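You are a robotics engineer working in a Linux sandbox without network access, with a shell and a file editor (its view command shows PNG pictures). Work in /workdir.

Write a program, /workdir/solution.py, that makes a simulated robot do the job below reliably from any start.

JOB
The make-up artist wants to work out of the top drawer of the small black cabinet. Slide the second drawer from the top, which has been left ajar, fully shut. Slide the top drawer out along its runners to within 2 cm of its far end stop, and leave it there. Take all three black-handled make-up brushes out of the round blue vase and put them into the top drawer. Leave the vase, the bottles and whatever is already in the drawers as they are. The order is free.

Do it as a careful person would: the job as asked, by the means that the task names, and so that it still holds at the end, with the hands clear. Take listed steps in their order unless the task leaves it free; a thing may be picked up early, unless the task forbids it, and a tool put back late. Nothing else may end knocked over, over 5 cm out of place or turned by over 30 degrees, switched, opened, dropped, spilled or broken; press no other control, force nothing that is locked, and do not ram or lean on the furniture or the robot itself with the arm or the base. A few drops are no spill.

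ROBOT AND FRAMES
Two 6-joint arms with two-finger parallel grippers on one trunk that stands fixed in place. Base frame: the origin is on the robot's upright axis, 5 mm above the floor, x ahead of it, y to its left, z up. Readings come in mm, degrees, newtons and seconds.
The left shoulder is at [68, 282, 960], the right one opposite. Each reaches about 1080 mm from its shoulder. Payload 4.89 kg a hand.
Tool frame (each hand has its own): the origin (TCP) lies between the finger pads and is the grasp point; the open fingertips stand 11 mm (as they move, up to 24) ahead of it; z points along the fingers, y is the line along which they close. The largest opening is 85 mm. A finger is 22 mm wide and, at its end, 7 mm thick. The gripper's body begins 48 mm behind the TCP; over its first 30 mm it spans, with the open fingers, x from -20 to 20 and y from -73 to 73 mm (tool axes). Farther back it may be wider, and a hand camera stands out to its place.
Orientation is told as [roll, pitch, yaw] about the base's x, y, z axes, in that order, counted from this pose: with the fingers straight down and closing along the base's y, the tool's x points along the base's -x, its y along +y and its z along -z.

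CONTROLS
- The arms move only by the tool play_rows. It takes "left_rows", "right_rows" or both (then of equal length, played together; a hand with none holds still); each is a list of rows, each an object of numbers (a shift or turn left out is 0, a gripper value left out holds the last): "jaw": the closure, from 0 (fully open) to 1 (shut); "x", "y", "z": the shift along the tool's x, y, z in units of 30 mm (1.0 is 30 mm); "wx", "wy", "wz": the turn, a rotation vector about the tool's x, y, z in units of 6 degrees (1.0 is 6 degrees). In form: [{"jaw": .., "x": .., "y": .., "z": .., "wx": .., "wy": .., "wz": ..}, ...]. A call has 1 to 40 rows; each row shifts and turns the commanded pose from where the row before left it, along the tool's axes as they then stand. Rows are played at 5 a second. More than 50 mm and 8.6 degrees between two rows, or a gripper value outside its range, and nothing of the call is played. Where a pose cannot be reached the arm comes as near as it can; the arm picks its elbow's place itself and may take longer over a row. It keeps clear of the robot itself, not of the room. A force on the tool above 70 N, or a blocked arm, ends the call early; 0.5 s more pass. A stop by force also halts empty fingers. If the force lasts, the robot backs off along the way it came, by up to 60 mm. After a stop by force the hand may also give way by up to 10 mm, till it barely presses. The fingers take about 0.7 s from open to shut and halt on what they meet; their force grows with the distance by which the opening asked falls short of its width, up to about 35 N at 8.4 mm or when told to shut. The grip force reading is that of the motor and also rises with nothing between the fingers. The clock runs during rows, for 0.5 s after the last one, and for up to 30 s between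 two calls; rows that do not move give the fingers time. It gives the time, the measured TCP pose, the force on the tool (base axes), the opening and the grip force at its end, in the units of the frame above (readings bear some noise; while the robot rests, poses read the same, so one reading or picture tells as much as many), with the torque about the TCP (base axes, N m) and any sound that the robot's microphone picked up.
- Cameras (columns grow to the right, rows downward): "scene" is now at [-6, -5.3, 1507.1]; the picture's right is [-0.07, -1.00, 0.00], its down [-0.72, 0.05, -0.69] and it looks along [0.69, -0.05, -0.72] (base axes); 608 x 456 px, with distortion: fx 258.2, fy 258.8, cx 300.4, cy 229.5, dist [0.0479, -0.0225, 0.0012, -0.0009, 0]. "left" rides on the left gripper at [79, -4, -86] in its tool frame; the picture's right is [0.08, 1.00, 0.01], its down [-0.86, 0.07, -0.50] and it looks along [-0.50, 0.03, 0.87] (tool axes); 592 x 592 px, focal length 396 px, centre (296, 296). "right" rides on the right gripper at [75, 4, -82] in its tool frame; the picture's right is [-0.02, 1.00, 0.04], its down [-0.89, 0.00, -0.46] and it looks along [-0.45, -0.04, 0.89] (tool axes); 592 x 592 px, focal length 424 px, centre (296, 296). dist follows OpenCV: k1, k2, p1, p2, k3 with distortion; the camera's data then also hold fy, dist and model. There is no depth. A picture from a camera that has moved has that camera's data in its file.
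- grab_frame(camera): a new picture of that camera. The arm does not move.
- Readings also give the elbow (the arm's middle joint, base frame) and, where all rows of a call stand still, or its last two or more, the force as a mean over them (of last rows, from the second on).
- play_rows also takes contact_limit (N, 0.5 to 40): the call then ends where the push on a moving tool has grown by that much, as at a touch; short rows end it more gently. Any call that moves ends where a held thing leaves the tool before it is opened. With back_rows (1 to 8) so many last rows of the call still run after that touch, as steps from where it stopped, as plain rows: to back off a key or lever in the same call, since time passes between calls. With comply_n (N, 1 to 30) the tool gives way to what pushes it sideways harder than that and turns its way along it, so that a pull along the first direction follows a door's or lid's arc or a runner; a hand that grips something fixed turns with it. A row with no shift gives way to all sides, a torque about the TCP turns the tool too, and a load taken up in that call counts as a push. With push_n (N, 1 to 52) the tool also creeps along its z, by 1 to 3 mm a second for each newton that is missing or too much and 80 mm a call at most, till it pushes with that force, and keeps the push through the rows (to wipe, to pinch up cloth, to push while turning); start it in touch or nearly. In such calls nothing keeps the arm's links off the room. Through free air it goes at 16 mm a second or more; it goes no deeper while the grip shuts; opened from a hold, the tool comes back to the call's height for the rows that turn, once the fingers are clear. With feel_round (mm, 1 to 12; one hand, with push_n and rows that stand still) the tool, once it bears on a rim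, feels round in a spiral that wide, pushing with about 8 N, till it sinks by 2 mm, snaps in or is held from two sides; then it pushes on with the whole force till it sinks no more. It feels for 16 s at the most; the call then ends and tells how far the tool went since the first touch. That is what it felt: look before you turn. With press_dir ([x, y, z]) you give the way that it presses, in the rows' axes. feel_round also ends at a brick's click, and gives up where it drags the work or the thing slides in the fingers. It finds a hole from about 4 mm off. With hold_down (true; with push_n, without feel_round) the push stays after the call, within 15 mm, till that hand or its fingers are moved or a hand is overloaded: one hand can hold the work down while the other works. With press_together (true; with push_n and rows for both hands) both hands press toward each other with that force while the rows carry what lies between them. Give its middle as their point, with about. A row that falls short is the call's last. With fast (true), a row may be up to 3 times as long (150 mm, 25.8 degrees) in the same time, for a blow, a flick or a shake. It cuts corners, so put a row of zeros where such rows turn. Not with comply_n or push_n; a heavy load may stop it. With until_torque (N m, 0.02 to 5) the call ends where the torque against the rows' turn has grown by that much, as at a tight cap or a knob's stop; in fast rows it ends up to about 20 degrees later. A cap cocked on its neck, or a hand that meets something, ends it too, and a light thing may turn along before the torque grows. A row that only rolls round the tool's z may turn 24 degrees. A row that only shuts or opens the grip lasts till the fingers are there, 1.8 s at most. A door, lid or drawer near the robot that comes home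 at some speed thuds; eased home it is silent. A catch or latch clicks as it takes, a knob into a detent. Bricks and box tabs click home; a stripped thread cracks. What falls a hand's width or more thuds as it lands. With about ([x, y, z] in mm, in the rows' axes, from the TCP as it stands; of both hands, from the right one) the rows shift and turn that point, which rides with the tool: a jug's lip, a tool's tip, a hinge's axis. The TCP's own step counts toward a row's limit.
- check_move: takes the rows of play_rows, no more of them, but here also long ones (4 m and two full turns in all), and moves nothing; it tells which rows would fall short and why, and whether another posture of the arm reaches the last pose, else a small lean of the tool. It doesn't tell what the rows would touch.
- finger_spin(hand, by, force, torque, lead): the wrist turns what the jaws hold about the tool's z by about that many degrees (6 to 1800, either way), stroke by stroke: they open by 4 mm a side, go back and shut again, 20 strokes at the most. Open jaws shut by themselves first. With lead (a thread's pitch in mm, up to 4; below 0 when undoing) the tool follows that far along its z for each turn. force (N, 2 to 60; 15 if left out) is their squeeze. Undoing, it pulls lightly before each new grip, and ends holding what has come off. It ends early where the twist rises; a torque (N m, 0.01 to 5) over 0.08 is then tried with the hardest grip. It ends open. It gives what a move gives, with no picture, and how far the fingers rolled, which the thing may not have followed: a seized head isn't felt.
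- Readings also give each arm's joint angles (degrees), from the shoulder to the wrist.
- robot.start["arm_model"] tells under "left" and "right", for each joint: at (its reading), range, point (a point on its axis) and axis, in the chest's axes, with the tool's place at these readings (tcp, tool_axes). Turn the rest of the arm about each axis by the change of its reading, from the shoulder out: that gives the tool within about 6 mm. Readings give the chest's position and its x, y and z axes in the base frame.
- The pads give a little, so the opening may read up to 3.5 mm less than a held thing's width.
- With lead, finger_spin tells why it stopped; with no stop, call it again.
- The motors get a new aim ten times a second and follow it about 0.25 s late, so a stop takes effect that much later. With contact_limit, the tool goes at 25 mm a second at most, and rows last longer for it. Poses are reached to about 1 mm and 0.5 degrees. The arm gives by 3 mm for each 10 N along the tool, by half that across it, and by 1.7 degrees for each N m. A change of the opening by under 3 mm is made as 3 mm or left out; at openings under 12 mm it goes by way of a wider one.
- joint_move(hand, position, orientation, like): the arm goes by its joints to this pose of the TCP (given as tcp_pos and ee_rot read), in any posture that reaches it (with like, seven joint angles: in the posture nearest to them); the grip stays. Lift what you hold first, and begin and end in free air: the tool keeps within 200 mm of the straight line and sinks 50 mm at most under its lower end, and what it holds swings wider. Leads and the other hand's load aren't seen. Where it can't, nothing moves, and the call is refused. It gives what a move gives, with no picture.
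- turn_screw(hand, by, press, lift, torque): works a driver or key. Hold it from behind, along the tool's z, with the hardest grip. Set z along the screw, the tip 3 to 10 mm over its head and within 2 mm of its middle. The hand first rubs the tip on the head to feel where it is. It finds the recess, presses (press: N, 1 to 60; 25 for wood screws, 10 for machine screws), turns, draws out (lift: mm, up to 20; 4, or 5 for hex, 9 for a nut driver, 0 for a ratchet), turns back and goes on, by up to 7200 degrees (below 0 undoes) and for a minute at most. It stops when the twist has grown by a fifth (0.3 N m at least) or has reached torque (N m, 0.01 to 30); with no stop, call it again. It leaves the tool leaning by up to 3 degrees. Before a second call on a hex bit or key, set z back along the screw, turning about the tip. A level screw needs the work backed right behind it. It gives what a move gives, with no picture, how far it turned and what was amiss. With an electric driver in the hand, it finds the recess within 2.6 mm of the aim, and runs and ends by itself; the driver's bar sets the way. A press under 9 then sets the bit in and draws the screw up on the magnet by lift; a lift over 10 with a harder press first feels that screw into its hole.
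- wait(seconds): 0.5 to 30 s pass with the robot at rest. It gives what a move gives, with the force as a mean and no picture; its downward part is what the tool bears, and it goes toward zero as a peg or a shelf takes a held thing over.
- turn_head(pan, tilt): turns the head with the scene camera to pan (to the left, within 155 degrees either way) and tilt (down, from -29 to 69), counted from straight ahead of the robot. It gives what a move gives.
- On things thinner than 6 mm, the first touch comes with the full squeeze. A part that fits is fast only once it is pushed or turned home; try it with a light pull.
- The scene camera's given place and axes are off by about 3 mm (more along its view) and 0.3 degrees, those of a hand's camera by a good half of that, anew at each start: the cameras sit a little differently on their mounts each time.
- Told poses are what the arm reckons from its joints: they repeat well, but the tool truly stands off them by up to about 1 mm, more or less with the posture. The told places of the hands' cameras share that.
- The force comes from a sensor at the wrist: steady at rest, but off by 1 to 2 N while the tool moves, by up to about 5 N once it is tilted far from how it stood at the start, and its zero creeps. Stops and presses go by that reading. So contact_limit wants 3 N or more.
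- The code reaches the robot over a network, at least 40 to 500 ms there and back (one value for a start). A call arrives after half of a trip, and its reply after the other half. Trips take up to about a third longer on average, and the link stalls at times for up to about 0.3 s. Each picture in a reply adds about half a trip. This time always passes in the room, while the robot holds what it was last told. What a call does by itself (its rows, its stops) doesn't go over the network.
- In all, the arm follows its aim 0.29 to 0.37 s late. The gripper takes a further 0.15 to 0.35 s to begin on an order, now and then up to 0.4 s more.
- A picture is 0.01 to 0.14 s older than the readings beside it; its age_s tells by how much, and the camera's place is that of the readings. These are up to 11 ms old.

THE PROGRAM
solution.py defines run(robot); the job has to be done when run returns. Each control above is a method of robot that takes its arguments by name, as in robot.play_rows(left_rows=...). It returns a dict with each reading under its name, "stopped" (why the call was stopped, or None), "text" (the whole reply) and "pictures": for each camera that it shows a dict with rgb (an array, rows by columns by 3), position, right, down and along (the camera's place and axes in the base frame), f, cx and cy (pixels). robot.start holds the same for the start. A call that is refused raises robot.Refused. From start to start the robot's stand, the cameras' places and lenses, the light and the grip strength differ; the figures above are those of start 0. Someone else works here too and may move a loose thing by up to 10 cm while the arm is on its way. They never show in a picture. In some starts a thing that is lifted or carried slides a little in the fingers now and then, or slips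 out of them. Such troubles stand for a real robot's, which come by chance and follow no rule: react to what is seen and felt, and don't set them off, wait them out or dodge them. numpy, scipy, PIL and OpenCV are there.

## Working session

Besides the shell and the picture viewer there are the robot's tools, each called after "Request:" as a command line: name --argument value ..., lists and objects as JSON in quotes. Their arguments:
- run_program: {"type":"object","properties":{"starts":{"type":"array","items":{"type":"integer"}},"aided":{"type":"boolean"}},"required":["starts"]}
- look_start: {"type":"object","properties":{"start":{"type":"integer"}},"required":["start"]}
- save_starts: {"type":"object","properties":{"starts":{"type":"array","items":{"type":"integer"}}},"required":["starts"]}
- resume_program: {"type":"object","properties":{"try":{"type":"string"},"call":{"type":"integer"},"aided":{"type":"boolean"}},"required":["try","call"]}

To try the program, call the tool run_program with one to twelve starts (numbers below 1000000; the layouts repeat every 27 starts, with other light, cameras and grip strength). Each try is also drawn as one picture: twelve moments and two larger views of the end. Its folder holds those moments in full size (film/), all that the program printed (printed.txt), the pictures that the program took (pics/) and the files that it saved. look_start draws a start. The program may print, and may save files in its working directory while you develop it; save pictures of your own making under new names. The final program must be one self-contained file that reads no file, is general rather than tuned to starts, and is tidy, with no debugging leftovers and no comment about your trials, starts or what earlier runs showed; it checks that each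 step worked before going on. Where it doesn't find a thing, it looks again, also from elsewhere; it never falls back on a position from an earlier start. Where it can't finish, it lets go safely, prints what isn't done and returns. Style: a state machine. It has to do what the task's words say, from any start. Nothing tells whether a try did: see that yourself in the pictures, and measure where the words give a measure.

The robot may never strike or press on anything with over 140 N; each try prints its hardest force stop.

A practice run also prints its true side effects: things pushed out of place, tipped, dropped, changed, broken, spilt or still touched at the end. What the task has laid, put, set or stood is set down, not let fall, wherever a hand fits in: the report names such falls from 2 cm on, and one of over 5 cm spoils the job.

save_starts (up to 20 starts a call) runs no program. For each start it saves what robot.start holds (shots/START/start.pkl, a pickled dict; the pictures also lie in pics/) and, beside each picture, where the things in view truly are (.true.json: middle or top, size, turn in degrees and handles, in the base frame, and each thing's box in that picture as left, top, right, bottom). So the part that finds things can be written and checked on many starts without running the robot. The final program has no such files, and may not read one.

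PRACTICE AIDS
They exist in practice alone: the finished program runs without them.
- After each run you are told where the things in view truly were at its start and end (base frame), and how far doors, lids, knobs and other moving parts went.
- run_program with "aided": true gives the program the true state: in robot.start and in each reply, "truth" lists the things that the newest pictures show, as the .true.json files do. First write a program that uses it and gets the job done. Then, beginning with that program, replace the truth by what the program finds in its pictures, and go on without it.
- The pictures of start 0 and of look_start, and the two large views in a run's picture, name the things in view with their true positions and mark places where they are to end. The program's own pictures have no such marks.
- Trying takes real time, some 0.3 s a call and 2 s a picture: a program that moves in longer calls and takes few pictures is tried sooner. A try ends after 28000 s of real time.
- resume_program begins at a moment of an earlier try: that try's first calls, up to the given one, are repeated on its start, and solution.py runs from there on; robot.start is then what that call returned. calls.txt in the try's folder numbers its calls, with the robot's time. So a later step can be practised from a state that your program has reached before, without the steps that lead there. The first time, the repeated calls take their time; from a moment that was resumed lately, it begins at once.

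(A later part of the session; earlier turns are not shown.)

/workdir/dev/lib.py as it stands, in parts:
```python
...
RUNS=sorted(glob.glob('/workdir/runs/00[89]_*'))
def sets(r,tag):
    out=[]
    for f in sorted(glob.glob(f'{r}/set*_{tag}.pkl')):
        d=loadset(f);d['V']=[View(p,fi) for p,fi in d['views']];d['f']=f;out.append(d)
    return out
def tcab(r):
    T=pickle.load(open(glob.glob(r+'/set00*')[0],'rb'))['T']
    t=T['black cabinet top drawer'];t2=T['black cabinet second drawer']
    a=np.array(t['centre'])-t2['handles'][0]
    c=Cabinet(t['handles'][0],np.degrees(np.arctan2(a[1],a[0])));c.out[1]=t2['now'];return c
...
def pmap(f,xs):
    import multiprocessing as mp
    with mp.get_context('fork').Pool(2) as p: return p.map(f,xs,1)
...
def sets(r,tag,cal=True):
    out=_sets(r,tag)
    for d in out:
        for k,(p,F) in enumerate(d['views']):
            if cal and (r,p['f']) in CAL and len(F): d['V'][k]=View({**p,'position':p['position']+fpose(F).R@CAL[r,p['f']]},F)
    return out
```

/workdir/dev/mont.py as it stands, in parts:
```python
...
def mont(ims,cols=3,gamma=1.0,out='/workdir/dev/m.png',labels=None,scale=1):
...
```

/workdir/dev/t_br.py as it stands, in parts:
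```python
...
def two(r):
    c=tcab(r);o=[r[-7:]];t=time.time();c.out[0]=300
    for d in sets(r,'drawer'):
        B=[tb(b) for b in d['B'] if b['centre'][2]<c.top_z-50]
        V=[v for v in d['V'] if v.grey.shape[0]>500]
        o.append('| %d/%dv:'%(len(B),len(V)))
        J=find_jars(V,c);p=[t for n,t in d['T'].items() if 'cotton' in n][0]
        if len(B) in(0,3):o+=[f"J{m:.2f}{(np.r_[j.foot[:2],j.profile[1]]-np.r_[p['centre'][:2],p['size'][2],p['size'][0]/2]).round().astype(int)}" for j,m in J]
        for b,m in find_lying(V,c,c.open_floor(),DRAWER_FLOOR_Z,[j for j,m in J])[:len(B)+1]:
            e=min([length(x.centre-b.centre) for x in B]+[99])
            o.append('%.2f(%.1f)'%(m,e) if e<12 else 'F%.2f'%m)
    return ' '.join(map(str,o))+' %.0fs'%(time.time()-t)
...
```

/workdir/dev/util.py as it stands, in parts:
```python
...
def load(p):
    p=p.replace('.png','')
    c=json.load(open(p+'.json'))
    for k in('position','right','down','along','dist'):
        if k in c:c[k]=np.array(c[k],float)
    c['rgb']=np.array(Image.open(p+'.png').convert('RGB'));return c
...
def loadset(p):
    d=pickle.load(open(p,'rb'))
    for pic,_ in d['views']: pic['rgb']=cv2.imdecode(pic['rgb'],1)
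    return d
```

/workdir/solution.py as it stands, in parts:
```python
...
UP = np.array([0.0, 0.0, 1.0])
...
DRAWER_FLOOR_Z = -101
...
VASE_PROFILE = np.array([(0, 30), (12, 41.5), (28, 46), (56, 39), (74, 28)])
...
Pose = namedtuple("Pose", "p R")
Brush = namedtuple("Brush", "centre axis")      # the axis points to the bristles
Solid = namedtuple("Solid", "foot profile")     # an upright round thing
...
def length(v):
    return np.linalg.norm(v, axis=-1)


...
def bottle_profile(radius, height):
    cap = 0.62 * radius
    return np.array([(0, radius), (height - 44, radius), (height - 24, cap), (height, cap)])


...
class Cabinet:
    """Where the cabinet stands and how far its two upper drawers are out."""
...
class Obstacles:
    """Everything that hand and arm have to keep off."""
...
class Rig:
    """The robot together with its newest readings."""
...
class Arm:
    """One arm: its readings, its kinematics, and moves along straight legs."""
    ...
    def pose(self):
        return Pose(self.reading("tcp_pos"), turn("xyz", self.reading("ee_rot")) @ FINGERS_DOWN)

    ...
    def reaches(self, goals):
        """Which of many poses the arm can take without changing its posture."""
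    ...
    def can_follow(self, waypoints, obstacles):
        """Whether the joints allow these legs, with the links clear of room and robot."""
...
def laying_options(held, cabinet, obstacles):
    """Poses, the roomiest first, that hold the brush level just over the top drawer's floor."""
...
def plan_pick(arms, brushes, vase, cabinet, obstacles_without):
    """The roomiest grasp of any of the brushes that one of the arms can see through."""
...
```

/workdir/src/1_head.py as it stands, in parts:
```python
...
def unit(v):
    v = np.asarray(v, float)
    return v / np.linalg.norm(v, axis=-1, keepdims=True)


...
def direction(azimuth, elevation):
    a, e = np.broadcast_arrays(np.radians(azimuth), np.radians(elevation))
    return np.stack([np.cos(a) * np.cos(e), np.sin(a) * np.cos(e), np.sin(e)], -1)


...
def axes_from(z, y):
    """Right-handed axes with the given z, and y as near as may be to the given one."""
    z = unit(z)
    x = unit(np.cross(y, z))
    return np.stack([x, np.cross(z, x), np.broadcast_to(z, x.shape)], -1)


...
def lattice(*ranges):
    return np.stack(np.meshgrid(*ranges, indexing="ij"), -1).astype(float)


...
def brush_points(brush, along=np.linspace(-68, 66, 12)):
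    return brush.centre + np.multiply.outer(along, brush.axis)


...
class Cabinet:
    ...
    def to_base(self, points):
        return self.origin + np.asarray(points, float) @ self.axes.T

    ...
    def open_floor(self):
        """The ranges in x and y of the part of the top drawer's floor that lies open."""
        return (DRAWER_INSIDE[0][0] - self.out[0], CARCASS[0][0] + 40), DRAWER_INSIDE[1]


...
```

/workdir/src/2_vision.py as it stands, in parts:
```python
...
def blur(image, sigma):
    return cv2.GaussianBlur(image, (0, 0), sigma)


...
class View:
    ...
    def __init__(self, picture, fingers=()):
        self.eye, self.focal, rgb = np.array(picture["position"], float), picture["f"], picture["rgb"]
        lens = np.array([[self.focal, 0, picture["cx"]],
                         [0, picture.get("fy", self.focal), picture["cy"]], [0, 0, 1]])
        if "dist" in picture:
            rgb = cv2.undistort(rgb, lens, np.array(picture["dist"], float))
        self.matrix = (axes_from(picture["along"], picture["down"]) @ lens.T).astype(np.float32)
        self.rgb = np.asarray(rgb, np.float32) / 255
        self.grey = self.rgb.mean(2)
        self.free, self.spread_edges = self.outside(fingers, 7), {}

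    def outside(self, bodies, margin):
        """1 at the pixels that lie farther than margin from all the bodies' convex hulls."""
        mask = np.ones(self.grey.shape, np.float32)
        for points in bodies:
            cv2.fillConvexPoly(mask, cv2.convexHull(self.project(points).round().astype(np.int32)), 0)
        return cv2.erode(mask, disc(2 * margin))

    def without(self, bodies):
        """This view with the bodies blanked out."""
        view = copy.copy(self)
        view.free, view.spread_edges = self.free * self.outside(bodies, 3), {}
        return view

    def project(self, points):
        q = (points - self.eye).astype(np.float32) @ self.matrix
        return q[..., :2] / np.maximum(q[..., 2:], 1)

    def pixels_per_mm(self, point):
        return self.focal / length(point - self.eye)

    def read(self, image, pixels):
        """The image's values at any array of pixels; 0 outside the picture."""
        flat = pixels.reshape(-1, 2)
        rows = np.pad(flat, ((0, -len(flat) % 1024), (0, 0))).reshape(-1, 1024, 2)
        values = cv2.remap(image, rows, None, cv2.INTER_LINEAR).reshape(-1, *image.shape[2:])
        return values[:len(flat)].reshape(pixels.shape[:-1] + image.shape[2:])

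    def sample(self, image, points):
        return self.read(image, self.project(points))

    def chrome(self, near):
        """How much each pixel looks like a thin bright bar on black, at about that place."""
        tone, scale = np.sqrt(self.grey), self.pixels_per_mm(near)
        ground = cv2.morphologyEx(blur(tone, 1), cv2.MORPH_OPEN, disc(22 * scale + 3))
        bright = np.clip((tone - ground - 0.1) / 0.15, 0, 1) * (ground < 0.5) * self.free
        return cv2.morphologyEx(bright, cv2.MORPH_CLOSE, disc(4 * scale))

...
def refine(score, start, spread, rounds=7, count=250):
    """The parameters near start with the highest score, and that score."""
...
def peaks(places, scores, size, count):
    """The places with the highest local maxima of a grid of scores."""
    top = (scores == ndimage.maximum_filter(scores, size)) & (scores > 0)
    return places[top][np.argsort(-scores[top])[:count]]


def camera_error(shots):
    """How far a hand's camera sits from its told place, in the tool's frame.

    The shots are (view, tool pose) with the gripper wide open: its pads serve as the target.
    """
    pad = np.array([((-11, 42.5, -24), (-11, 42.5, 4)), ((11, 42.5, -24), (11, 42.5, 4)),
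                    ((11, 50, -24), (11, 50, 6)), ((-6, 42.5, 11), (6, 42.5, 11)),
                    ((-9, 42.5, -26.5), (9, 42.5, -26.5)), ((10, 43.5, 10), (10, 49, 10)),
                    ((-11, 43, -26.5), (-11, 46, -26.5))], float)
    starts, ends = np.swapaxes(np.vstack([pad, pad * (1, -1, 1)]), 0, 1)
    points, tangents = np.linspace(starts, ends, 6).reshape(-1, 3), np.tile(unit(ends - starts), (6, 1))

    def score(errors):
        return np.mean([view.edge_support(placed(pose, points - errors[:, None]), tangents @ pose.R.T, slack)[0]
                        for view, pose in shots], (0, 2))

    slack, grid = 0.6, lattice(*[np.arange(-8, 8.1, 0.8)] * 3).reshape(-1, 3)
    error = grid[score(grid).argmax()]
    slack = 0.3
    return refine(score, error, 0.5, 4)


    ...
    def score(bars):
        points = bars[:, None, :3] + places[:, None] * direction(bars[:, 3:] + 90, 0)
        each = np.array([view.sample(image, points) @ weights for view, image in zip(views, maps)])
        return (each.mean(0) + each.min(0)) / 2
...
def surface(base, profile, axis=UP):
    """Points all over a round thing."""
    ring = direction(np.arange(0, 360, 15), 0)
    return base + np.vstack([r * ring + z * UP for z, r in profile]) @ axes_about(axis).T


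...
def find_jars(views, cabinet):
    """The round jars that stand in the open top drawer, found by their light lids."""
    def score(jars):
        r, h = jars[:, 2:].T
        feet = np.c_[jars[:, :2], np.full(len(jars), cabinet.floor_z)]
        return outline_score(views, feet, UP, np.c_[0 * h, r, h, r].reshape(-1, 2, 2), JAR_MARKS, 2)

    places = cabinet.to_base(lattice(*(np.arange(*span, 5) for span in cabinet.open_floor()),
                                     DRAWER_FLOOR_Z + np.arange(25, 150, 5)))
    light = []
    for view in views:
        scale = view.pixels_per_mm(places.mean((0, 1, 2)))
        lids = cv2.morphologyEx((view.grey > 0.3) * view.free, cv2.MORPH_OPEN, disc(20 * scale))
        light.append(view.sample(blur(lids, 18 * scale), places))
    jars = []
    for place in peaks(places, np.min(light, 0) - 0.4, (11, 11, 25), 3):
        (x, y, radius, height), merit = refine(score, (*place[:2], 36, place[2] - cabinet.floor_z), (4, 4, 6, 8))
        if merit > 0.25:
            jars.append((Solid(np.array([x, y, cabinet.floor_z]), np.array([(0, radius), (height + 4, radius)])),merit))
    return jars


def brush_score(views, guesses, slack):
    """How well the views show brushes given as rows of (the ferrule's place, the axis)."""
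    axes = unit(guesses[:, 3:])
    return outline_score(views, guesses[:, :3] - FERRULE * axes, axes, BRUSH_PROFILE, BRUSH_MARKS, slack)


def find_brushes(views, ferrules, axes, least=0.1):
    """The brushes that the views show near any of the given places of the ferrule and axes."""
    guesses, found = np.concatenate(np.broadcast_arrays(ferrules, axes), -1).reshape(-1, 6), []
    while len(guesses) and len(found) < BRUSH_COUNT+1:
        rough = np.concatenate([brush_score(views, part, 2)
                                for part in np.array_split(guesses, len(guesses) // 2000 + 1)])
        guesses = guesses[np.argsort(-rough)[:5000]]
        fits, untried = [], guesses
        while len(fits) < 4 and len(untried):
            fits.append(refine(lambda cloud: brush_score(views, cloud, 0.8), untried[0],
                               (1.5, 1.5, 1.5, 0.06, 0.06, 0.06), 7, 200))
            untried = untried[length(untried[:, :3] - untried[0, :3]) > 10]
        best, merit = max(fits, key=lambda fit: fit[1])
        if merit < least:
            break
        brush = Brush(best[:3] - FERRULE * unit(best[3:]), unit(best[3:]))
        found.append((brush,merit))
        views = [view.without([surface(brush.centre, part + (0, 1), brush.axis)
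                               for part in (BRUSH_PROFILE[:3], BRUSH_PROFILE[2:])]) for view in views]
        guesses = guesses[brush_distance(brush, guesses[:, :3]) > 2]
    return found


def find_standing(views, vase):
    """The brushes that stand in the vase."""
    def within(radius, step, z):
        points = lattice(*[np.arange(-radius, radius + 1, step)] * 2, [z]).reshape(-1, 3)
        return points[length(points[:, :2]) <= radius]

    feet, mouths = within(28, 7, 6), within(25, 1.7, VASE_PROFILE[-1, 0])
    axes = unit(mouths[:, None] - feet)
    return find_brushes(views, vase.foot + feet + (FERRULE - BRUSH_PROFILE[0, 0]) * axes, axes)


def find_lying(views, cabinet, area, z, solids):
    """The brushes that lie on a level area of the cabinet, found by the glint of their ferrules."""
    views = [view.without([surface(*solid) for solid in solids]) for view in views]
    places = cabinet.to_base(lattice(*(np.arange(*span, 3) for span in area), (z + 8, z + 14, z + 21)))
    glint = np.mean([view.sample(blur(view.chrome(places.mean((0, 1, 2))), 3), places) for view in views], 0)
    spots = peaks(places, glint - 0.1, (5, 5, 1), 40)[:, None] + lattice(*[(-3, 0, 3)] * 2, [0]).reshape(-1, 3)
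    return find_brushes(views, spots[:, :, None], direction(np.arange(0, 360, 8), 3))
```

View /workdir/dev/m.png

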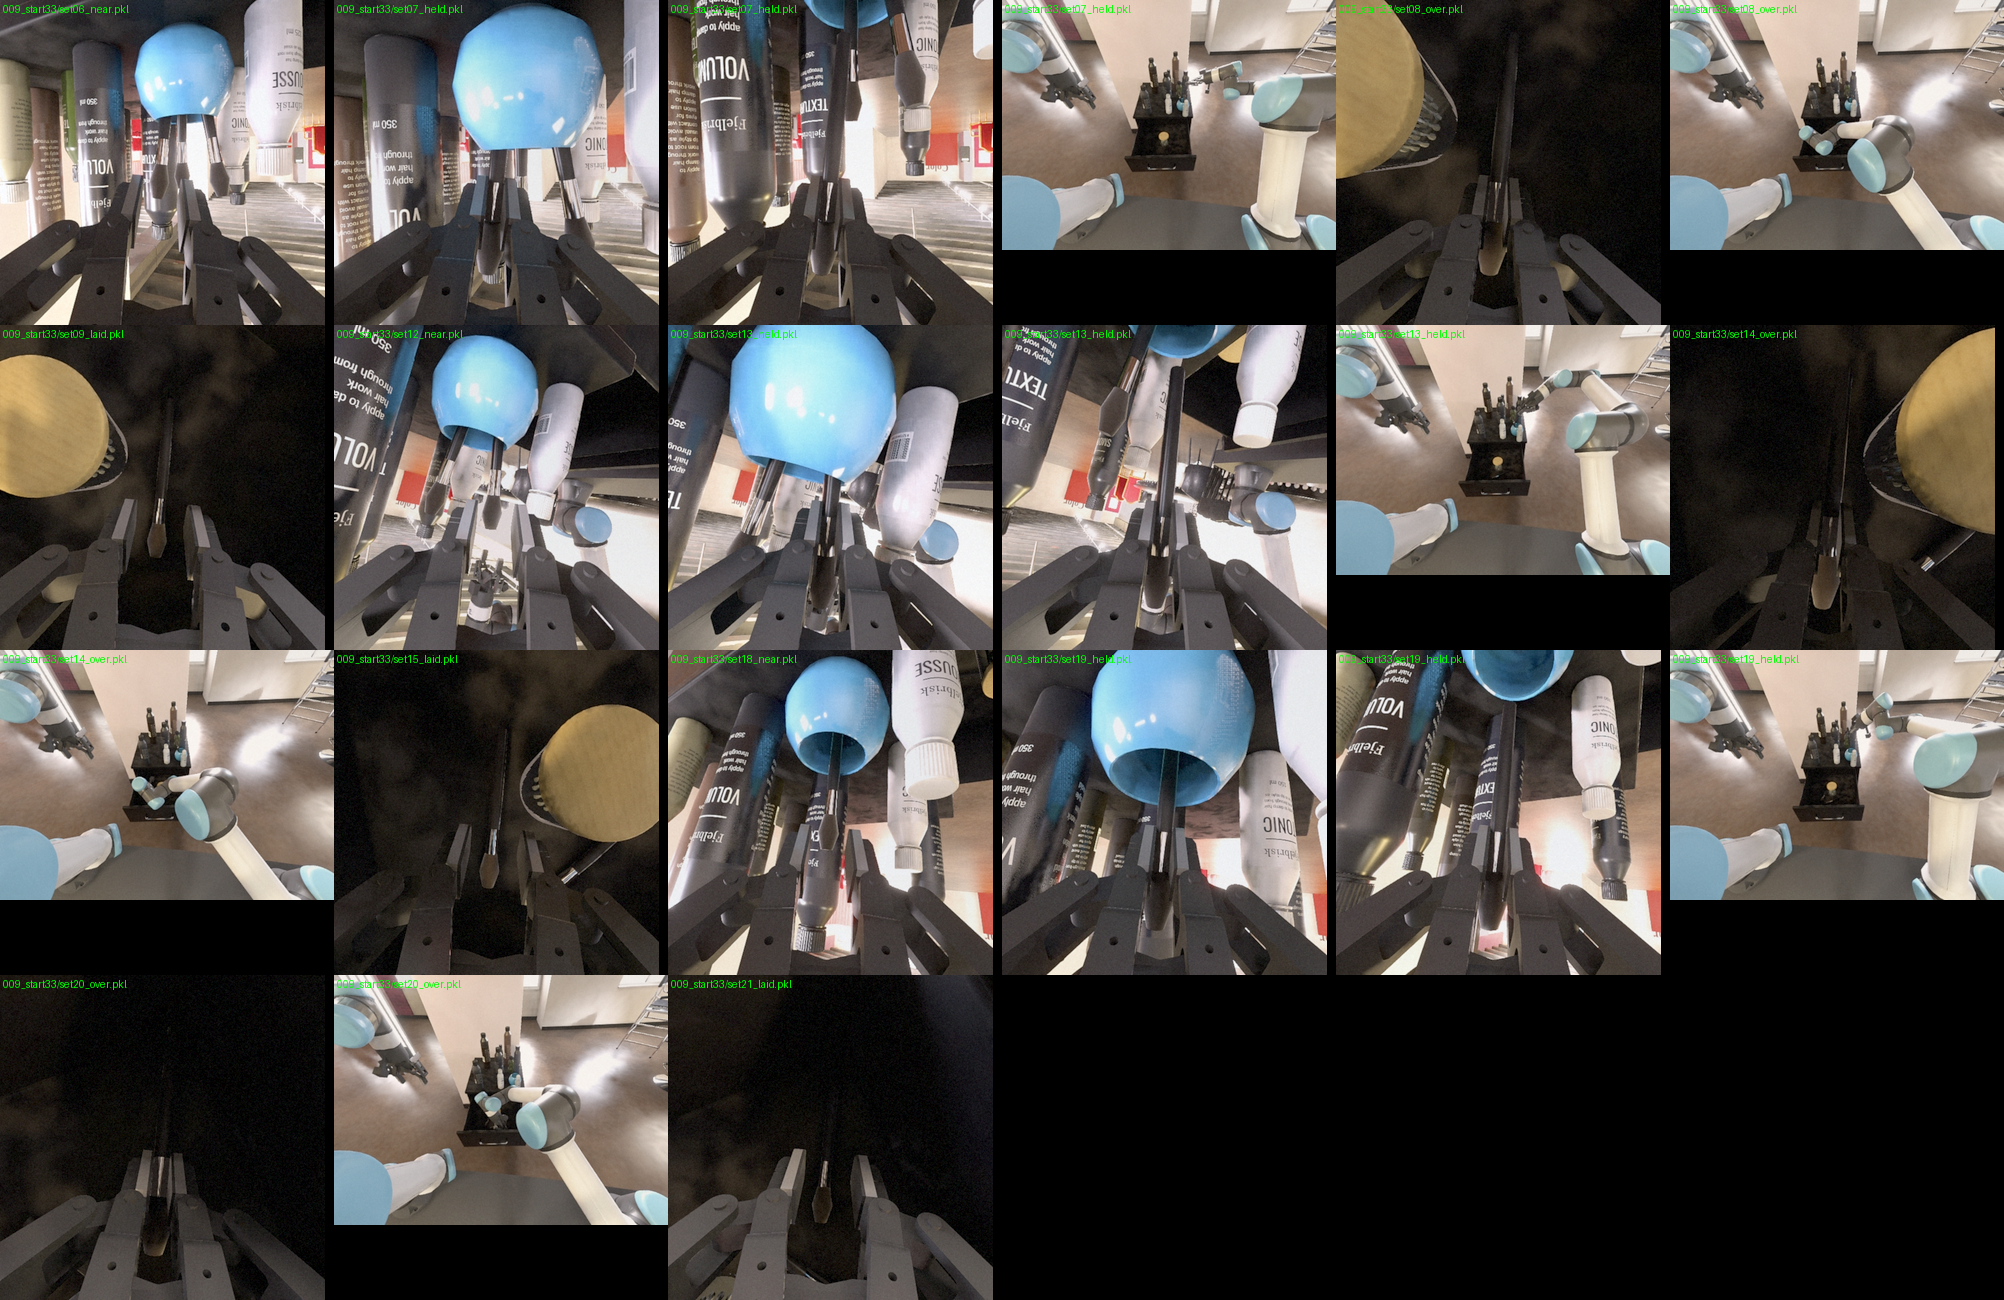

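```bash
cd /workdir && python - <<'E'
s=open('src/2_vision.py').read()
s=s.replace('''def find_brushes(views, ferrules, axes, least=0.1):''','''def lying_score(views, guesses, slack):
    """The same on a black ground, where the ferrule glints between a dark handle and dull bristles."""
    along = np.array([(21, 25, 30, 35, 39), (-20, -5, 5, 11, 14), (44, 47, 52, 57, 62)])
    points = guesses[:, :3] + np.multiply.outer(along - FERRULE, unit(guesses[:, 3:]))
    band, handle, head = np.stack([view.sample(view.tone, points).mean(1) for view in views], 1)
    glint = np.tanh((band - np.maximum(handle, head)) / 0.2) + 0.3 * np.tanh((head - handle) / 0.04)
    return brush_score(views, guesses, slack) + 0.4 * np.maximum(glint, 0).mean(0)


def find_brushes(views, ferrules, axes, score, least=0.1):''')
s=s.replace("[brush_score(views, part, 2)","[score(views, part, 2)").replace("lambda cloud: brush_score(","lambda cloud: score(")
s=s.replace("* axes, axes)","* axes, axes, brush_score)").replace("direction(np.arange(0, 360, 8), 3))","direction(np.arange(0, 360, 8), 3), lying_score)")
s=s.replace("        self.grey = self.rgb.mean(2)\n","        self.tone = blur(np.sqrt(self.rgb.mean(2)), 0.7)\n").replace("self.grey.shape","self.tone.shape").replace("(view.grey > 0.3)","(view.tone > 0.55)")
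s=s.replace("tone, scale = np.sqrt(self.grey), self.pixels_per_mm(near)","tone, scale = np.sqrt(self.rgb.mean(2)), self.pixels_per_mm(near)")
s=s.replace('''    glint = np.mean([view.sample(blur(view.chrome(places.mean((0, 1, 2))), 3), places) for view in views], 0)
    spots = peaks(places, glint - 0.1, (5, 5, 1), 40)''','''    glint = np.mean([view.sample((blur(view.tone, 2) - blur(view.tone, 7)) * view.free, places)
                     for view in views], 0)
    spots = peaks(places, glint, (3, 3, 1), 60)''')
open('src/2_vision.py','w').write(s)
E
cd dev; sed -i 's/v.grey.shape/v.tone.shape/; s/^        if len(B) in(0,3).*//' t_br.py; export OMP_NUM_THREADS=1 OPENBLAS_NUM_THREADS=1 && time python t_br.py l
```

```text
_start9 | 0/2v: F0.44 | 1/2v: 0.89(3.4) F0.50 | 2/2v: 0.90(5.4) 0.90(2.2) F0.69 | 3/2v: 0.92(1.2) 0.89(2.3) 0.86(4.2) F0.69 3s
start27 | 0/2v: F0.34 | 1/2v: 0.71(4.9) F0.56 | 2/2v: 0.94(1.5) 0.70(1.2) 0.58(8.4) | 3/2v: 0.96(1.2) 0.95(2.9) 0.68(5.0) 0.60(11.6) 3s
start28 | 0/2v: F0.43 | 1/2v: 0.91(3.1) F0.61 | 2/2v: 0.89(4.5) 0.72(1.3) F0.63 | 3/2v: 0.92(6.6) 0.89(1.0) 0.73(2.4) 0.63(6.9) 3s
start29 | 0/2v: F0.41 | 1/2v: 0.94(5.6) F0.66 | 2/2v: 0.93(2.2) 0.86(6.0) 0.66(5.9) | 3/2v: 0.97(4.1) 0.90(3.3) 0.72(1.0) F0.65 3s
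start30 | 0/2v: F0.38 | 1/2v: 0.75(5.0) 0.54(5.8) | 2/2v: F0.74 0.70(9.9) F0.57 | 3/2v: 0.76(3.6) F0.71 0.68(6.6) F0.58 3s
start31 | 0/2v: F0.45 | 1/1v: F0.95 F0.60 1s
start33 | 0/2v: F0.36 | 1/2v: 0.82(7.8) F0.58 | 2/2v: 0.88(3.7) 0.66(3.1) F0.53 | 3/2v: 0.77(6.7) 0.73(1.5) 0.70(5.8) F0.58 3s
start34 | 0/2v: F0.37 | 1/2v: 0.84(1.9) F0.56 | 2/2v: 0.86(7.4) 0.80(2.6) F0.56 | 3/2v: 0.88(2.1) 0.85(2.6) 0.83(5.2) F0.60 3s
start35 | 0/2v: F0.46 | 1/2v: 1.01(1.5) F0.66 | 2/2v: 1.03(1.0) 0.99(1.0) F0.59 | 3/2v: 1.00(2.9) 1.00(2.2) 0.98(2.8) F0.72 3s
start37 | 0/2v: F0.36 | 1/2v: 0.84(6.6) F0.55 | 2/2v: 0.97(1.0) 0.84(7.8) F0.57 | 3/2v: 0.95(1.3) 0.92(1.1) 0.84(3.5) F0.58 3s
start38 | 0/2v: F0.43 | 1/2v: 0.91(1.9) 0.62(8.9) | 2/2v: 0.98(1.0) 0.87(1.7) F0.59 | 3/2v: 0.95(2.1) F0.84 0.81(3.7) 0.63(9.7) 3s
real	0m16.355s
user	0m30.120s
sys	0m1.014s
```

```bash
cd /workdir && python - <<'E'
s=open('src/2_vision.py').read()
a=s.index("def lying_score");b=s.index("def find_brushes")
s=s[:a]+s[b:]
s=s[:s.index("def find_lying")]+'''def find_lying(views, cabinet, area, z, solids):
    """The brushes that lie on a black level area: a ferrule glints between handle and bristles."""
    along = np.array([(21, 25, 30, 35, 39), (-20, -5, 5, 11, 14), (44, 47, 52, 57, 62)]) - FERRULE

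    def score(views, guesses, slack):
        axes = unit(guesses[:, 3:])
        points = guesses[:, :3] + np.multiply.outer(along, axes)
        band, handle, head = np.stack([view.sample(view.tone * view.free, points).mean(1) for view in views], 1)
        glint = np.tanh(np.maximum(band - np.maximum(handle, head), 0) / 0.2)
        glint *= 1 + 0.3 * np.tanh((head - handle) / 0.04)
        ends = guesses[:, 2] + np.outer((-71 - FERRULE, 57 - FERRULE), axes[:, 2]) - [[4], [9]]
        hover = np.abs(ends - cabinet.origin[2] - z).sum(0)
        return brush_score(views, guesses, slack) + 0.4 * glint.mean(0) - 0.004 * hover

    views = [view.without([surface(*solid) for solid in solids]) for view in views]
    places = cabinet.to_base(lattice(*(np.arange(*span, 3) for span in area), (z + 8, z + 18)))
    spark = sum(view.sample((blur(view.tone, 2) - blur(view.tone, 7)) * view.free, places) for view in views)
    spots = peaks(places, spark, (3, 3, 1), 60)[:, None] + lattice(*[(-3, 0, 3)] * 2, [0]).reshape(-1, 3)
    return find_brushes(views, spots[:, :, None], direction(np.arange(0, 360, 8), 2), score)


'''
open('src/2_vision.py','w').write(s)
E
cd dev; export OMP_NUM_THREADS=1 OPENBLAS_NUM_THREADS=1 && time python t_br.py l
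cat > t_near.py <<'E'
from lib import *
def one(r):
    o=[r[-7:]]
    for d in sets(r,'near'):
        b=Brush(*d['brush']);P=Pose(*d['pose']);v=d['V'][0]
        g=np.r_[b.centre+30*b.axis,b.axis];S=axes_from(g[:3]-v.eye,P.R[:,1])
        off=lattice(np.arange(-12,12.1,1),np.arange(-12,12.1,.5),[0]).reshape(-1,3)
        sc=brush_score([v],g+np.c_[off@S.T,0*off],0.6);k=sc.argmax()
        o.append('%s %.2f far %.2f'%(off[k,:2],sc[k],sc[np.abs(off[:,1]-off[k,1])>4].max()))
    return ' | '.join(o)
print('\n'.join(pmap(one,RUNS)))
E
python t_near.py
```

```text
_start9 | 0/2v: F0.39 | 1/2v: 0.86(2.2) 0.38(5.9) | 2/2v: 0.88(1.4) 0.83(3.1) F0.43 | 3/2v: 0.91(1.2) 0.85(2.3) 0.83(3.0) F0.40 3s
start27 | 0/2v: F0.33 | 1/2v: 0.88(1.5) F0.43 | 2/2v: 0.93(0.8) 0.90(1.1) F0.45 | 3/2v: 0.95(1.5) 0.94(0.6) 0.89(0.8) F0.44 3s
start28 | 0/2v: F0.37 | 1/2v: 0.90(3.0) F0.47 | 2/2v: 0.88(4.2) 0.72(1.0) F0.48 | 3/2v: 0.90(4.2) 0.89(1.0) 0.71(0.6) F0.49 3s
start29 | 0/2v: F0.35 | 1/2v: 0.94(1.3) F0.37 | 2/2v: 0.93(1.1) 0.91(1.9) F0.45 | 3/2v: 0.96(1.4) 0.89(1.1) 0.88(2.0) F0.54 3s
start30 | 0/2v: F0.34 | 1/2v: 0.72(3.6) F0.50 | 2/2v: F0.71 0.70(2.2) F0.52 | 3/2v: 0.72(9.7) 0.70(4.9) F0.66 0.43(10.2) 3s
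start31 | 0/2v: F0.34 | 1/1v: 0.95(1.3) F0.61 1s
start33 | 0/2v: F0.34 | 1/2v: 0.75(6.0) F0.52 | 2/2v: 0.84(0.9) 0.83(1.8) F0.51 | 3/2v: 0.88(1.6) 0.74(4.0) 0.71(1.6) F0.52 3s
start34 | 0/2v: F0.34 | 1/2v: 0.81(1.2) F0.55 | 2/2v: 0.84(2.1) 0.78(1.4) F0.52 | 3/2v: 0.87(1.0) 0.86(1.2) 0.82(1.8) F0.56 3s
start35 | 0/2v: F0.36 | 1/2v: 1.00(1.5) F0.41 | 2/2v: 1.02(1.3) 0.96(1.4) F0.41 | 3/2v: 0.99(2.0) 0.98(1.8) 0.97(1.6) F0.40 3s
start37 | 0/2v: F0.34 | 1/2v: 0.84(4.5) F0.49 | 2/2v: 0.96(1.1) 0.83(0.4) F0.43 | 3/2v: 0.94(1.0) 0.91(1.0) 0.80(0.5) F0.39 3s
start38 | 0/2v: F0.37 | 1/2v: 0.89(1.4) F0.45 | 2/2v: 0.97(0.8) 0.86(1.7) F0.52 | 3/2v: 0.93(1.3) 0.79(5.7) F0.56 F0.70 3s
_start9 | [-1.  -0.5] 0.33 far 0.23 | [-1.  -0.5] 0.26 far 0.15 | [ 0.  -0.5] 0.34 far 0.22
start27 | [1. 1.] 0.31 far 0.17 | [ 0.  -1.5] 0.29 far 0.20 | [1. 0.] 0.37 far 0.20
start28 | [1. 0.] 0.37 far 0.16 | [0.  0.5] 0.39 far 0.19 | [0.  0.5] 0.46 far 0.22
start29 | [-1.   0.5] 0.39 far 0.23 | [1.  0.5] 0.28 far 0.24 | [ 0.  -1.5] 0.35 far 0.18
start30 | [ 1.  -0.5] 0.33 far 0.18 | [1.  0.5] 0.28 far 0.18 | [ 1.  -1.5] 0.42 far 0.23
start31 | [-1.  -0.5] 0.40 far 0.25
start32 | [ 0. -1.] 0.26 far 0.20 | [0. 0.] 0.29 far 0.16 | [ 0.  -0.5] 0.38 far 0.20
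start33 | [-2.  0.] 0.29 far 0.27 | [ 0.  -0.5] 0.40 far 0.23 | [0. 0.] 0.40 far 0.23
start34 | [ 0. -1.] 0.35 far 0.22 | [1.  0.5] 0.37 far 0.24 | [1. 0.] 0.38 far 0.20
start35 | [-2.  0.] 0.34 far 0.22 | [0.  0.5] 0.36 far 0.19 | [-1.  0.] 0.45 far 0.25
start37 | [-2.  0.] 0.29 far 0.22 | [0.  0.5] 0.41 far 0.25 | [-1.  0.] 0.40 far 0.22
start38 | [ 0. -1.] 0.31 far 0.30 | [0. 0.] 0.35 far 0.22 | [ 1.  -0.5] 0.50 far 0.24
start39 | [0. 3.] 0.28 far 0.27 | [0. 0.] 0.39 far 0.20 | [ 0.  -0.5] 0.48 far 0.18
real	0m15.982s
user	0m29.419s
sys	0m0.847s
```

```bash
cd /workdir/dev && cat > v.py <<'E'
from lib import *
ims=[]
for r in [RUNS[i] for i in(4,11,8)]:
    c=tcab(r);c.out[0]=300;d=sets(r,'drawer')[-1];V=d['V'];F=find_lying(V,c,c.open_floor(),DRAWER_FLOOR_Z,[j for j,m in find_jars(V,c)])
    for v in V:
        a=(v.rgb*255).astype('u1').copy()
        for b,m in F:
            for p in v.project(brush_points(b,np.array([-71,71]))):cv2.circle(a,p.round().astype(int),1,(255,0,0),-1)
            cv2.putText(a,'%.2f'%m,p.astype(int)+5,0,.35,(0,255,0))
        ims.append(a[:400])
mont(ims[::2]+ims[1::2],3,0.6)
E
python v.py
```

```text
(no output)
```

View /workdir/dev/m.png

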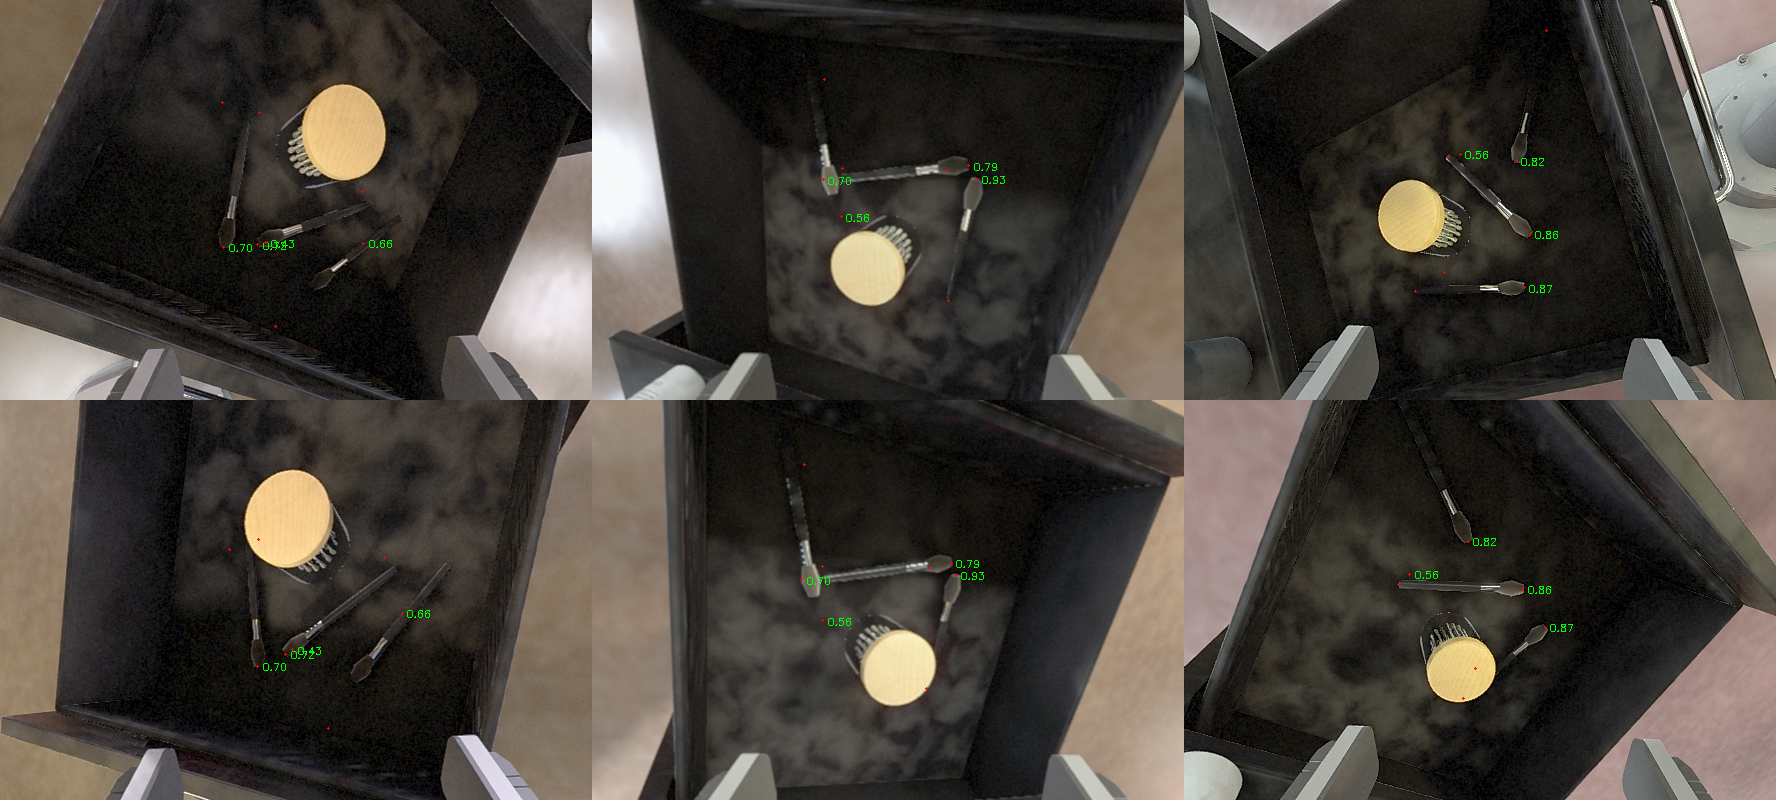

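```bash
cd /workdir && cut -c1-260 runs/009_start31/printed.txt | tail -14; tail -5 runs/009_start31/calls.txt | cut -c1-400; awk '{print $2,$3,$4,$5}' runs/009_start31/calls.txt | tail -330 | uniq -c | tail -30 | cut -c1-100
```

```text
near t 134.3 1 views [([754.0, 87.0, 934.0], -164.0, 10), ([789.0, 102.0, 934.0], 53.0, 9), ([790.0, 68.0, 934.0], -38.0, 9)]
at [0.4 0.5 0.9] [-0.3  2.5  2.1]
grip 11.3 [-0.3  2.4  1.8]
lift 10.8 [-0.4  2.7  1.1]
held t 144.1 3 views [([754.0, 86.0, 934.0], -164.0, 10), ([789.0, 102.0, 934.0], 54.0, 9), ([790.0, 67.0, 1030.0], -37.0, 8)]
over t 158.9 2 views [([754.0, 86.0, 934.0], -164.0, 10), ([789.0, 102.0, 934.0], 54.0, 9), ([559.0, 139.0, 691.0], 81.0, 88)]
expect [[560. 139. 690.]] 10.8
   STOP 161.8 stopped in row 9 (right hand): the force on the tool changed by as much as was asked; the commanded pose now lies on the row's line, as far along as t
touch [  3.5   1.7 -24.2] [-1.2  0.7 -0.5] 10.8
laid t 166.8 1 views [([754.0, 86.0, 934.0], -164.0, 10), ([789.0, 102.0, 934.0], 54.0, 9), ([563.0, 141.0, 663.0], 81.0, 88)]
drawer t 173.7 1 views [([754.0, 86.0, 934.0], -164.0, 10), ([789.0, 102.0, 934.0], 54.0, 9), ([563.0, 141.0, 663.0], 81.0, 88)]
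vase t 191.2 3 views [([754.0, 86.0, 934.0], -164.0, 10), ([789.0, 102.0, 934.0], 54.0, 9), ([563.0, 141.0, 663.0], 81.0, 88)]
NO PICK
                                                                                                                                                                                                                                                                    
413 231.4 s check_move
414 231.6 s check_move
415 231.7 s check_move
416 231.9 s check_move
417 236.4 s play_rows
      1 226.7 s check_move 
      1 226.9 s check_move 
      1 227.9 s check_move 
      1 228.0 s check_move 
      1 228.2 s check_move 
      1 228.5 s check_move 
      1 228.7 s check_move 
      1 228.9 s check_move 
      1 229.0 s check_move 
      1 229.2 s check_move 
      1 229.3 s check_move 
      1 229.5 s check_move 
      1 229.7 s check_move 
      1 229.8 s check_move 
      1 229.9 s check_move 
      1 230.1 s check_move 
      1 230.2 s check_move 
      1 230.3 s check_move 
      1 230.5 s check_move 
      1 230.7 s check_move 
      1 230.8 s check_move 
      1 230.9 s check_move 
      1 231.0 s check_move 
      1 231.2 s check_move 
      1 231.3 s check_move 
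      1 231.4 s check_move 
      1 231.6 s check_move 
      1 231.7 s check_move 
      1 231.9 s check_move 
      1 236.4 s play_rows 
```

```bash
cd /workdir
sed -n '/^def find_vase/,$p' src/2_vision.py; grep -n "grab_frame" runs/009_start31/calls.txt | tail -4; ls runs/009_start31/*.pkl | tail -3
```

```text
def find_vase(views, cabinet):
    """The round blue vase on the cabinet's top; None if it is not seen."""
    places = cabinet.to_base(lattice(np.arange(60, 460, 6), np.arange(-190, 191, 6), [TOP_Z])[:, :, 0])
    blue = 0
    for view in views:
        hue, saturation, value = cv2.split(cv2.cvtColor(blur(view.rgb, 1.5), cv2.COLOR_RGB2HSV))
        mask = (np.abs(hue - 195) < 40) * (saturation > 0.15) * (value > 0.2) * view.free
        blue += view.sample(blur(mask, 20 * view.pixels_per_mm(places.mean((0, 1)))), places + 35 * UP)
    if blue.max() < 0.25 * len(views):
        return None
    foot = peaks(places, blue, 3, 1)[0]
    for slack, spread in ((4, (9, 9, 2)), (1.2, (2, 2, 2))):
        foot, merit = refine(lambda feet: outline_score(views, feet, UP, VASE_PROFILE, VASE_MARKS, slack),
                             foot, spread, 4)
    return Solid(foot, VASE_PROFILE), merit


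def find_bottles(views, cabinet, vase):
    """The bottles on the cabinet's top; each one found is blanked out, so that fainter ones show."""
    def score(bottles, slack=1.2):
        feet = np.c_[bottles[:, :2], np.full(len(bottles), cabinet.top_z)]
        return outline_score(views, feet, UP, bottle_profile(*bottles[:, 2:].T), BOTTLE_MARKS, slack)

    grid = lattice(np.arange(50, 470, 6), np.arange(-198, 199, 6), np.arange(105, 330, 12))
    grid = np.concatenate([cabinet.to_base(grid)[..., :2], np.interp(grid[..., 2:], (150, 240), (20, 25)),
                           grid[..., 2:]], -1)
    bunch = Solid(vase.foot, np.array([(70, 22), (148, 36)]))
    views = [view.without([surface(*vase), surface(*bunch)]) for view in views]
    found = [vase];ms=[]
    for least in (0.33, 0.15):
        rough = np.array([score(row.reshape(-1, 4), 3).reshape(row.shape[:2]) for row in grid])
        starts = [refine(lambda bottles: score(bottles, 2.5), start, (3, 3, 2.5, 10), 3, 120)[0]
                  for start in peaks(grid, rough, (5, 5, 5), 30)]
        fits = [refine(score, start, (1, 1, 1, 3), 3, 120) for start in starts]
        for fit, _ in sorted(fits, key=lambda fit: -fit[1]):
            bottle = Solid(np.r_[fit[:2], cabinet.top_z], bottle_profile(*fit[2:]))
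            room = min(length(bottle.foot - other.foot) - other.profile[:, 1].max() for other in found)
            if score(fit[None])[0] > least and 14 < fit[2] < room + 5:
                found.append(bottle);ms.append(score(fit[None])[0])
                views = [view.without([surface(*bottle)]) for view in views]
    return list(zip(found[1:],ms))


def find_jars(views, cabinet):
    """The round jars that stand in the open top drawer, found by their light lids."""
    def score(jars):
        r, h = jars[:, 2:].T
        feet = np.c_[jars[:, :2], np.full(len(jars), cabinet.floor_z)]
        return outline_score(views, feet, UP, np.c_[0 * h, r, h, r].reshape(-1, 2, 2), JAR_MARKS, 2)

    places = cabinet.to_base(lattice(*(np.arange(*span, 5) for span in cabinet.open_floor()),
                                     DRAWER_FLOOR_Z + np.arange(25, 150, 5)))
    light = []
    for view in views:
        scale = view.pixels_per_mm(places.mean((0, 1, 2)))
        lids = cv2.morphologyEx((view.tone > 0.55) * view.free, cv2.MORPH_OPEN, disc(20 * scale))
        light.append(view.sample(blur(lids, 18 * scale), places))
    jars = []
    for place in peaks(places, np.min(light, 0) - 0.4, (11, 11, 25), 3):
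        (x, y, radius, height), merit = refine(score, (*place[:2], 36, place[2] - cabinet.floor_z), (4, 4, 6, 8))
        if merit > 0.25:
            jars.append((Solid(np.array([x, y, cabinet.floor_z]), np.array([(0, radius), (height + 4, radius)])),merit))
    return jars


def brush_score(views, guesses, slack):
    """How well the views show brushes given as rows of (the ferrule's place, the axis)."""
    axes = unit(guesses[:, 3:])
    return outline_score(views, guesses[:, :3] - FERRULE * axes, axes, BRUSH_PROFILE, BRUSH_MARKS, slack)


def find_brushes(views, ferrules, axes, score, least=0.1):
    """The brushes that the views show near any of the given places of the ferrule and axes."""
    guesses, found = np.concatenate(np.broadcast_arrays(ferrules, axes), -1).reshape(-1, 6), []
    while len(guesses) and len(found) < BRUSH_COUNT+1:
        rough = np.concatenate([score(views, part, 2)
                                for part in np.array_split(guesses, len(guesses) // 2000 + 1)])
        guesses = guesses[np.argsort(-rough)[:5000]]
        fits, untried = [], guesses
        while len(fits) < 4 and len(untried):
            fits.append(refine(lambda cloud: score(views, cloud, 0.8), untried[0],
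                               (1.5, 1.5, 1.5, 0.06, 0.06, 0.06), 7, 200))
            untried = untried[length(untried[:, :3] - untried[0, :3]) > 10]
        best, merit = max(fits, key=lambda fit: fit[1])
        if merit < least:
            break
        brush = Brush(best[:3] - FERRULE * unit(best[3:]), unit(best[3:]))
        found.append((brush,merit))
        views = [view.without([surface(brush.centre, part + (0, 1), brush.axis)
                               for part in (BRUSH_PROFILE[:3], BRUSH_PROFILE[2:])]) for view in views]
        guesses = guesses[brush_distance(brush, guesses[:, :3]) > 2]
    return found


def find_standing(views, vase):
    """The brushes that stand in the vase."""
    def within(radius, step, z):
        points = lattice(*[np.arange(-radius, radius + 1, step)] * 2, [z]).reshape(-1, 3)
        return points[length(points[:, :2]) <= radius]

    feet, mouths = within(28, 7, 6), within(25, 1.7, VASE_PROFILE[-1, 0])
    axes = unit(mouths[:, None] - feet)
    return find_brushes(views, vase.foot + feet + (FERRULE - BRUSH_PROFILE[0, 0]) * axes, axes, brush_score)


def find_lying(views, cabinet, area, z, solids):
    """The brushes that lie on a black level area: a ferrule glints between handle and bristles."""
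    along = np.array([(21, 25, 30, 35, 39), (-20, -5, 5, 11, 14), (44, 47, 52, 57, 62)]) - FERRULE

    def score(views, guesses, slack):
        axes = unit(guesses[:, 3:])
        points = guesses[:, :3] + np.multiply.outer(along, axes)
        band, handle, head = np.stack([view.sample(view.tone * view.free, points).mean(1) for view in views], 1)
        glint = np.tanh(np.maximum(band - np.maximum(handle, head), 0) / 0.2)
        glint *= 1 + 0.3 * np.tanh((head - handle) / 0.04)
        ends = guesses[:, 2] + np.outer((-71 - FERRULE, 57 - FERRULE), axes[:, 2]) - [[4], [9]]
        hover = np.abs(ends - cabinet.origin[2] - z).sum(0)
        return brush_score(views, guesses, slack) + 0.4 * glint.mean(0) - 0.004 * hover

    views = [view.without([surface(*solid) for solid in solids]) for view in views]
    places = cabinet.to_base(lattice(*(np.arange(*span, 3) for span in area), (z + 8, z + 18)))
    spark = sum(view.sample((blur(view.tone, 2) - blur(view.tone, 7)) * view.free, places) for view in views)
    spots = peaks(places, spark, (3, 3, 1), 60)[:, None] + lattice(*[(-3, 0, 3)] * 2, [0]).reshape(-1, 3)
    return find_brushes(views, spots[:, :, None], direction(np.arange(0, 360, 8), 2), score)


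132:132 173.8 s grab_frame
168:168 183.4 s grab_frame
172:172 187.7 s grab_frame
176:176 191.3 s grab_frame
runs/009_start31/set09_laid.pkl
runs/009_start31/set10_drawer.pkl
runs/009_start31/set11_vase.pkl
```

```bash
cd /workdir && python - <<'E'
s=open('src/2_vision.py').read()
s=s.replace("    return Solid(foot, VASE_PROFILE), merit\n","    return Solid(np.r_[foot[:2], cabinet.top_z], VASE_PROFILE) if merit > 0.2 else None\n")
s=s.replace("found = [vase];ms=[]","found = [vase]").replace(";ms.append(score(fit[None])[0])","").replace("return list(zip(found[1:],ms))","return found[1:]")
s=s.replace('''        (x, y, radius, height), merit = refine(score, (*place[:2], 36, place[2] - cabinet.floor_z), (4, 4, 6, 8))
        if merit > 0.25:
            jars.append((Solid(np.array([x, y, cabinet.floor_z]), np.array([(0, radius), (height + 4, radius)])),merit))
''','''        (x, y, r, h), merit = refine(score, (*place[:2], 36, place[2] - cabinet.floor_z), (4, 4, 6, 8))
        if merit > 0.25:
            jars.append(Solid(np.array([x, y, cabinet.floor_z]), np.array([(0, r + 3), (h + 4, r + 3)])))
''')
s=s.replace("score, least=0.1):","score, least):").replace("BRUSH_COUNT+1","BRUSH_COUNT").replace("found.append((brush,merit))","found.append(brush)")
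s=s.replace("while len(fits) < 4 and","while len(fits) < 6 and").replace("untried = untried[length(untried[:, :3] - untried[0, :3]) > 10]","untried = untried[length((untried - untried[0]) * np.repeat((1, 20), 3)) > 10]")
s=s.replace("axes, brush_score)","axes, brush_score, 0.26)").replace("2), score)","2), score, 0.58)")
s=s.replace("    return refine(score, error, 0.5, 4)\n","    return refine(score, error, 0.5, 4)[0]\n")
open('src/2_vision.py','w').write(s)
E
cat > dev/dbg.py <<'E'
import time
def run(robot):
    import pickle
    T=TT;B=BB
    robot.start.setdefault('arm_model',AM)
    rig=Rig(robot);L,R=Arm(rig,'left'),Arm(rig,'right')
    print(R.joints,R.limits.tolist(),R.pose.p)
    t=T['black cabinet top drawer'];cab=Cabinet(ORG,YAW);cab.out[0]=300
    vase=Solid(np.array(T['globe vase']['centre'])-37*UP,VASE_PROFILE)
    solids=[vase]+[Solid(np.r_[t['centre'][:2],t['foot_top_z'][0]],bottle_profile(t['size'][0]/2,t['size'][2]) if 'bottle' in n else np.array([(0,max(t['size'][:2])/2),(t['size'][2],max(t['size'][:2])/2)])) for n,t in T.items() if 'foot_top_z' in t and 'vase' not in n and t['centre'][2]>cab.floor_z]
    B=[Brush(np.array(t['centre']),direction(t['yaw'],90-t['tilt'])) for t in B if t['centre'][2]>800]
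    ow=lambda b:Obstacles(cab,solids,[x for x in B if x is not b])
    C=Counter();c0=rig.call
    def call(n,**k):
        r=c0(n,**k)
        if n=='check_move':
            import re
            key=re.sub(r'[-\d.]+','#',r['text'])[-200:]
            if not C[key] and len(C)<8:print(len(list(k.values())[0]),r['text'][:600])
            C[key]+=1
        return r
    rig.call=call
    global plan_carry
    pc=plan_carry
    def plan_carry(arm,held,cab,ob,after):
        w=pc(arm,held,cab,ob,after);z=after[-1].R[:,2];o=laying_options(held,cab,ob)
        print(arm.side,'head %.0f tilt %.0f'%(np.degrees(np.arctan2(z[1],z[0])),np.degrees(np.arccos(-z[2]))),len(o.p),arm.reaches(o).sum(),arm.can_follow(after,ob),bool(w));return w
    print(plan_pick([R,L],B,vase,cab,ow) is None,C.values())
    print(' '*3000)
E
python - <<'E'
import sys;sys.path.insert(0,'/workdir/dev')
from lib import *
r='/workdir/runs/009_start31';d=loadset(r+'/set11_vase.pkl');c=tcab(r);st=pickle.load(open('/workdir/shots/31/start.pkl','rb'))
open('/workdir/solution.py','w').write(''.join(open(f'/workdir/src/{f}.py').read() for f in('1_head','2_vision','3_arm'))+f"\nTT={d['T']}\nBB={d['B']}\nORG={c.origin.tolist()}\nYAW={float(c.yaw)}\nAM={json.loads(json.dumps(st['arm_model'],default=lambda x:x.tolist()))}\n"+open('/workdir/dev/dbg.py').read())
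E
```

```text
(no output)
```

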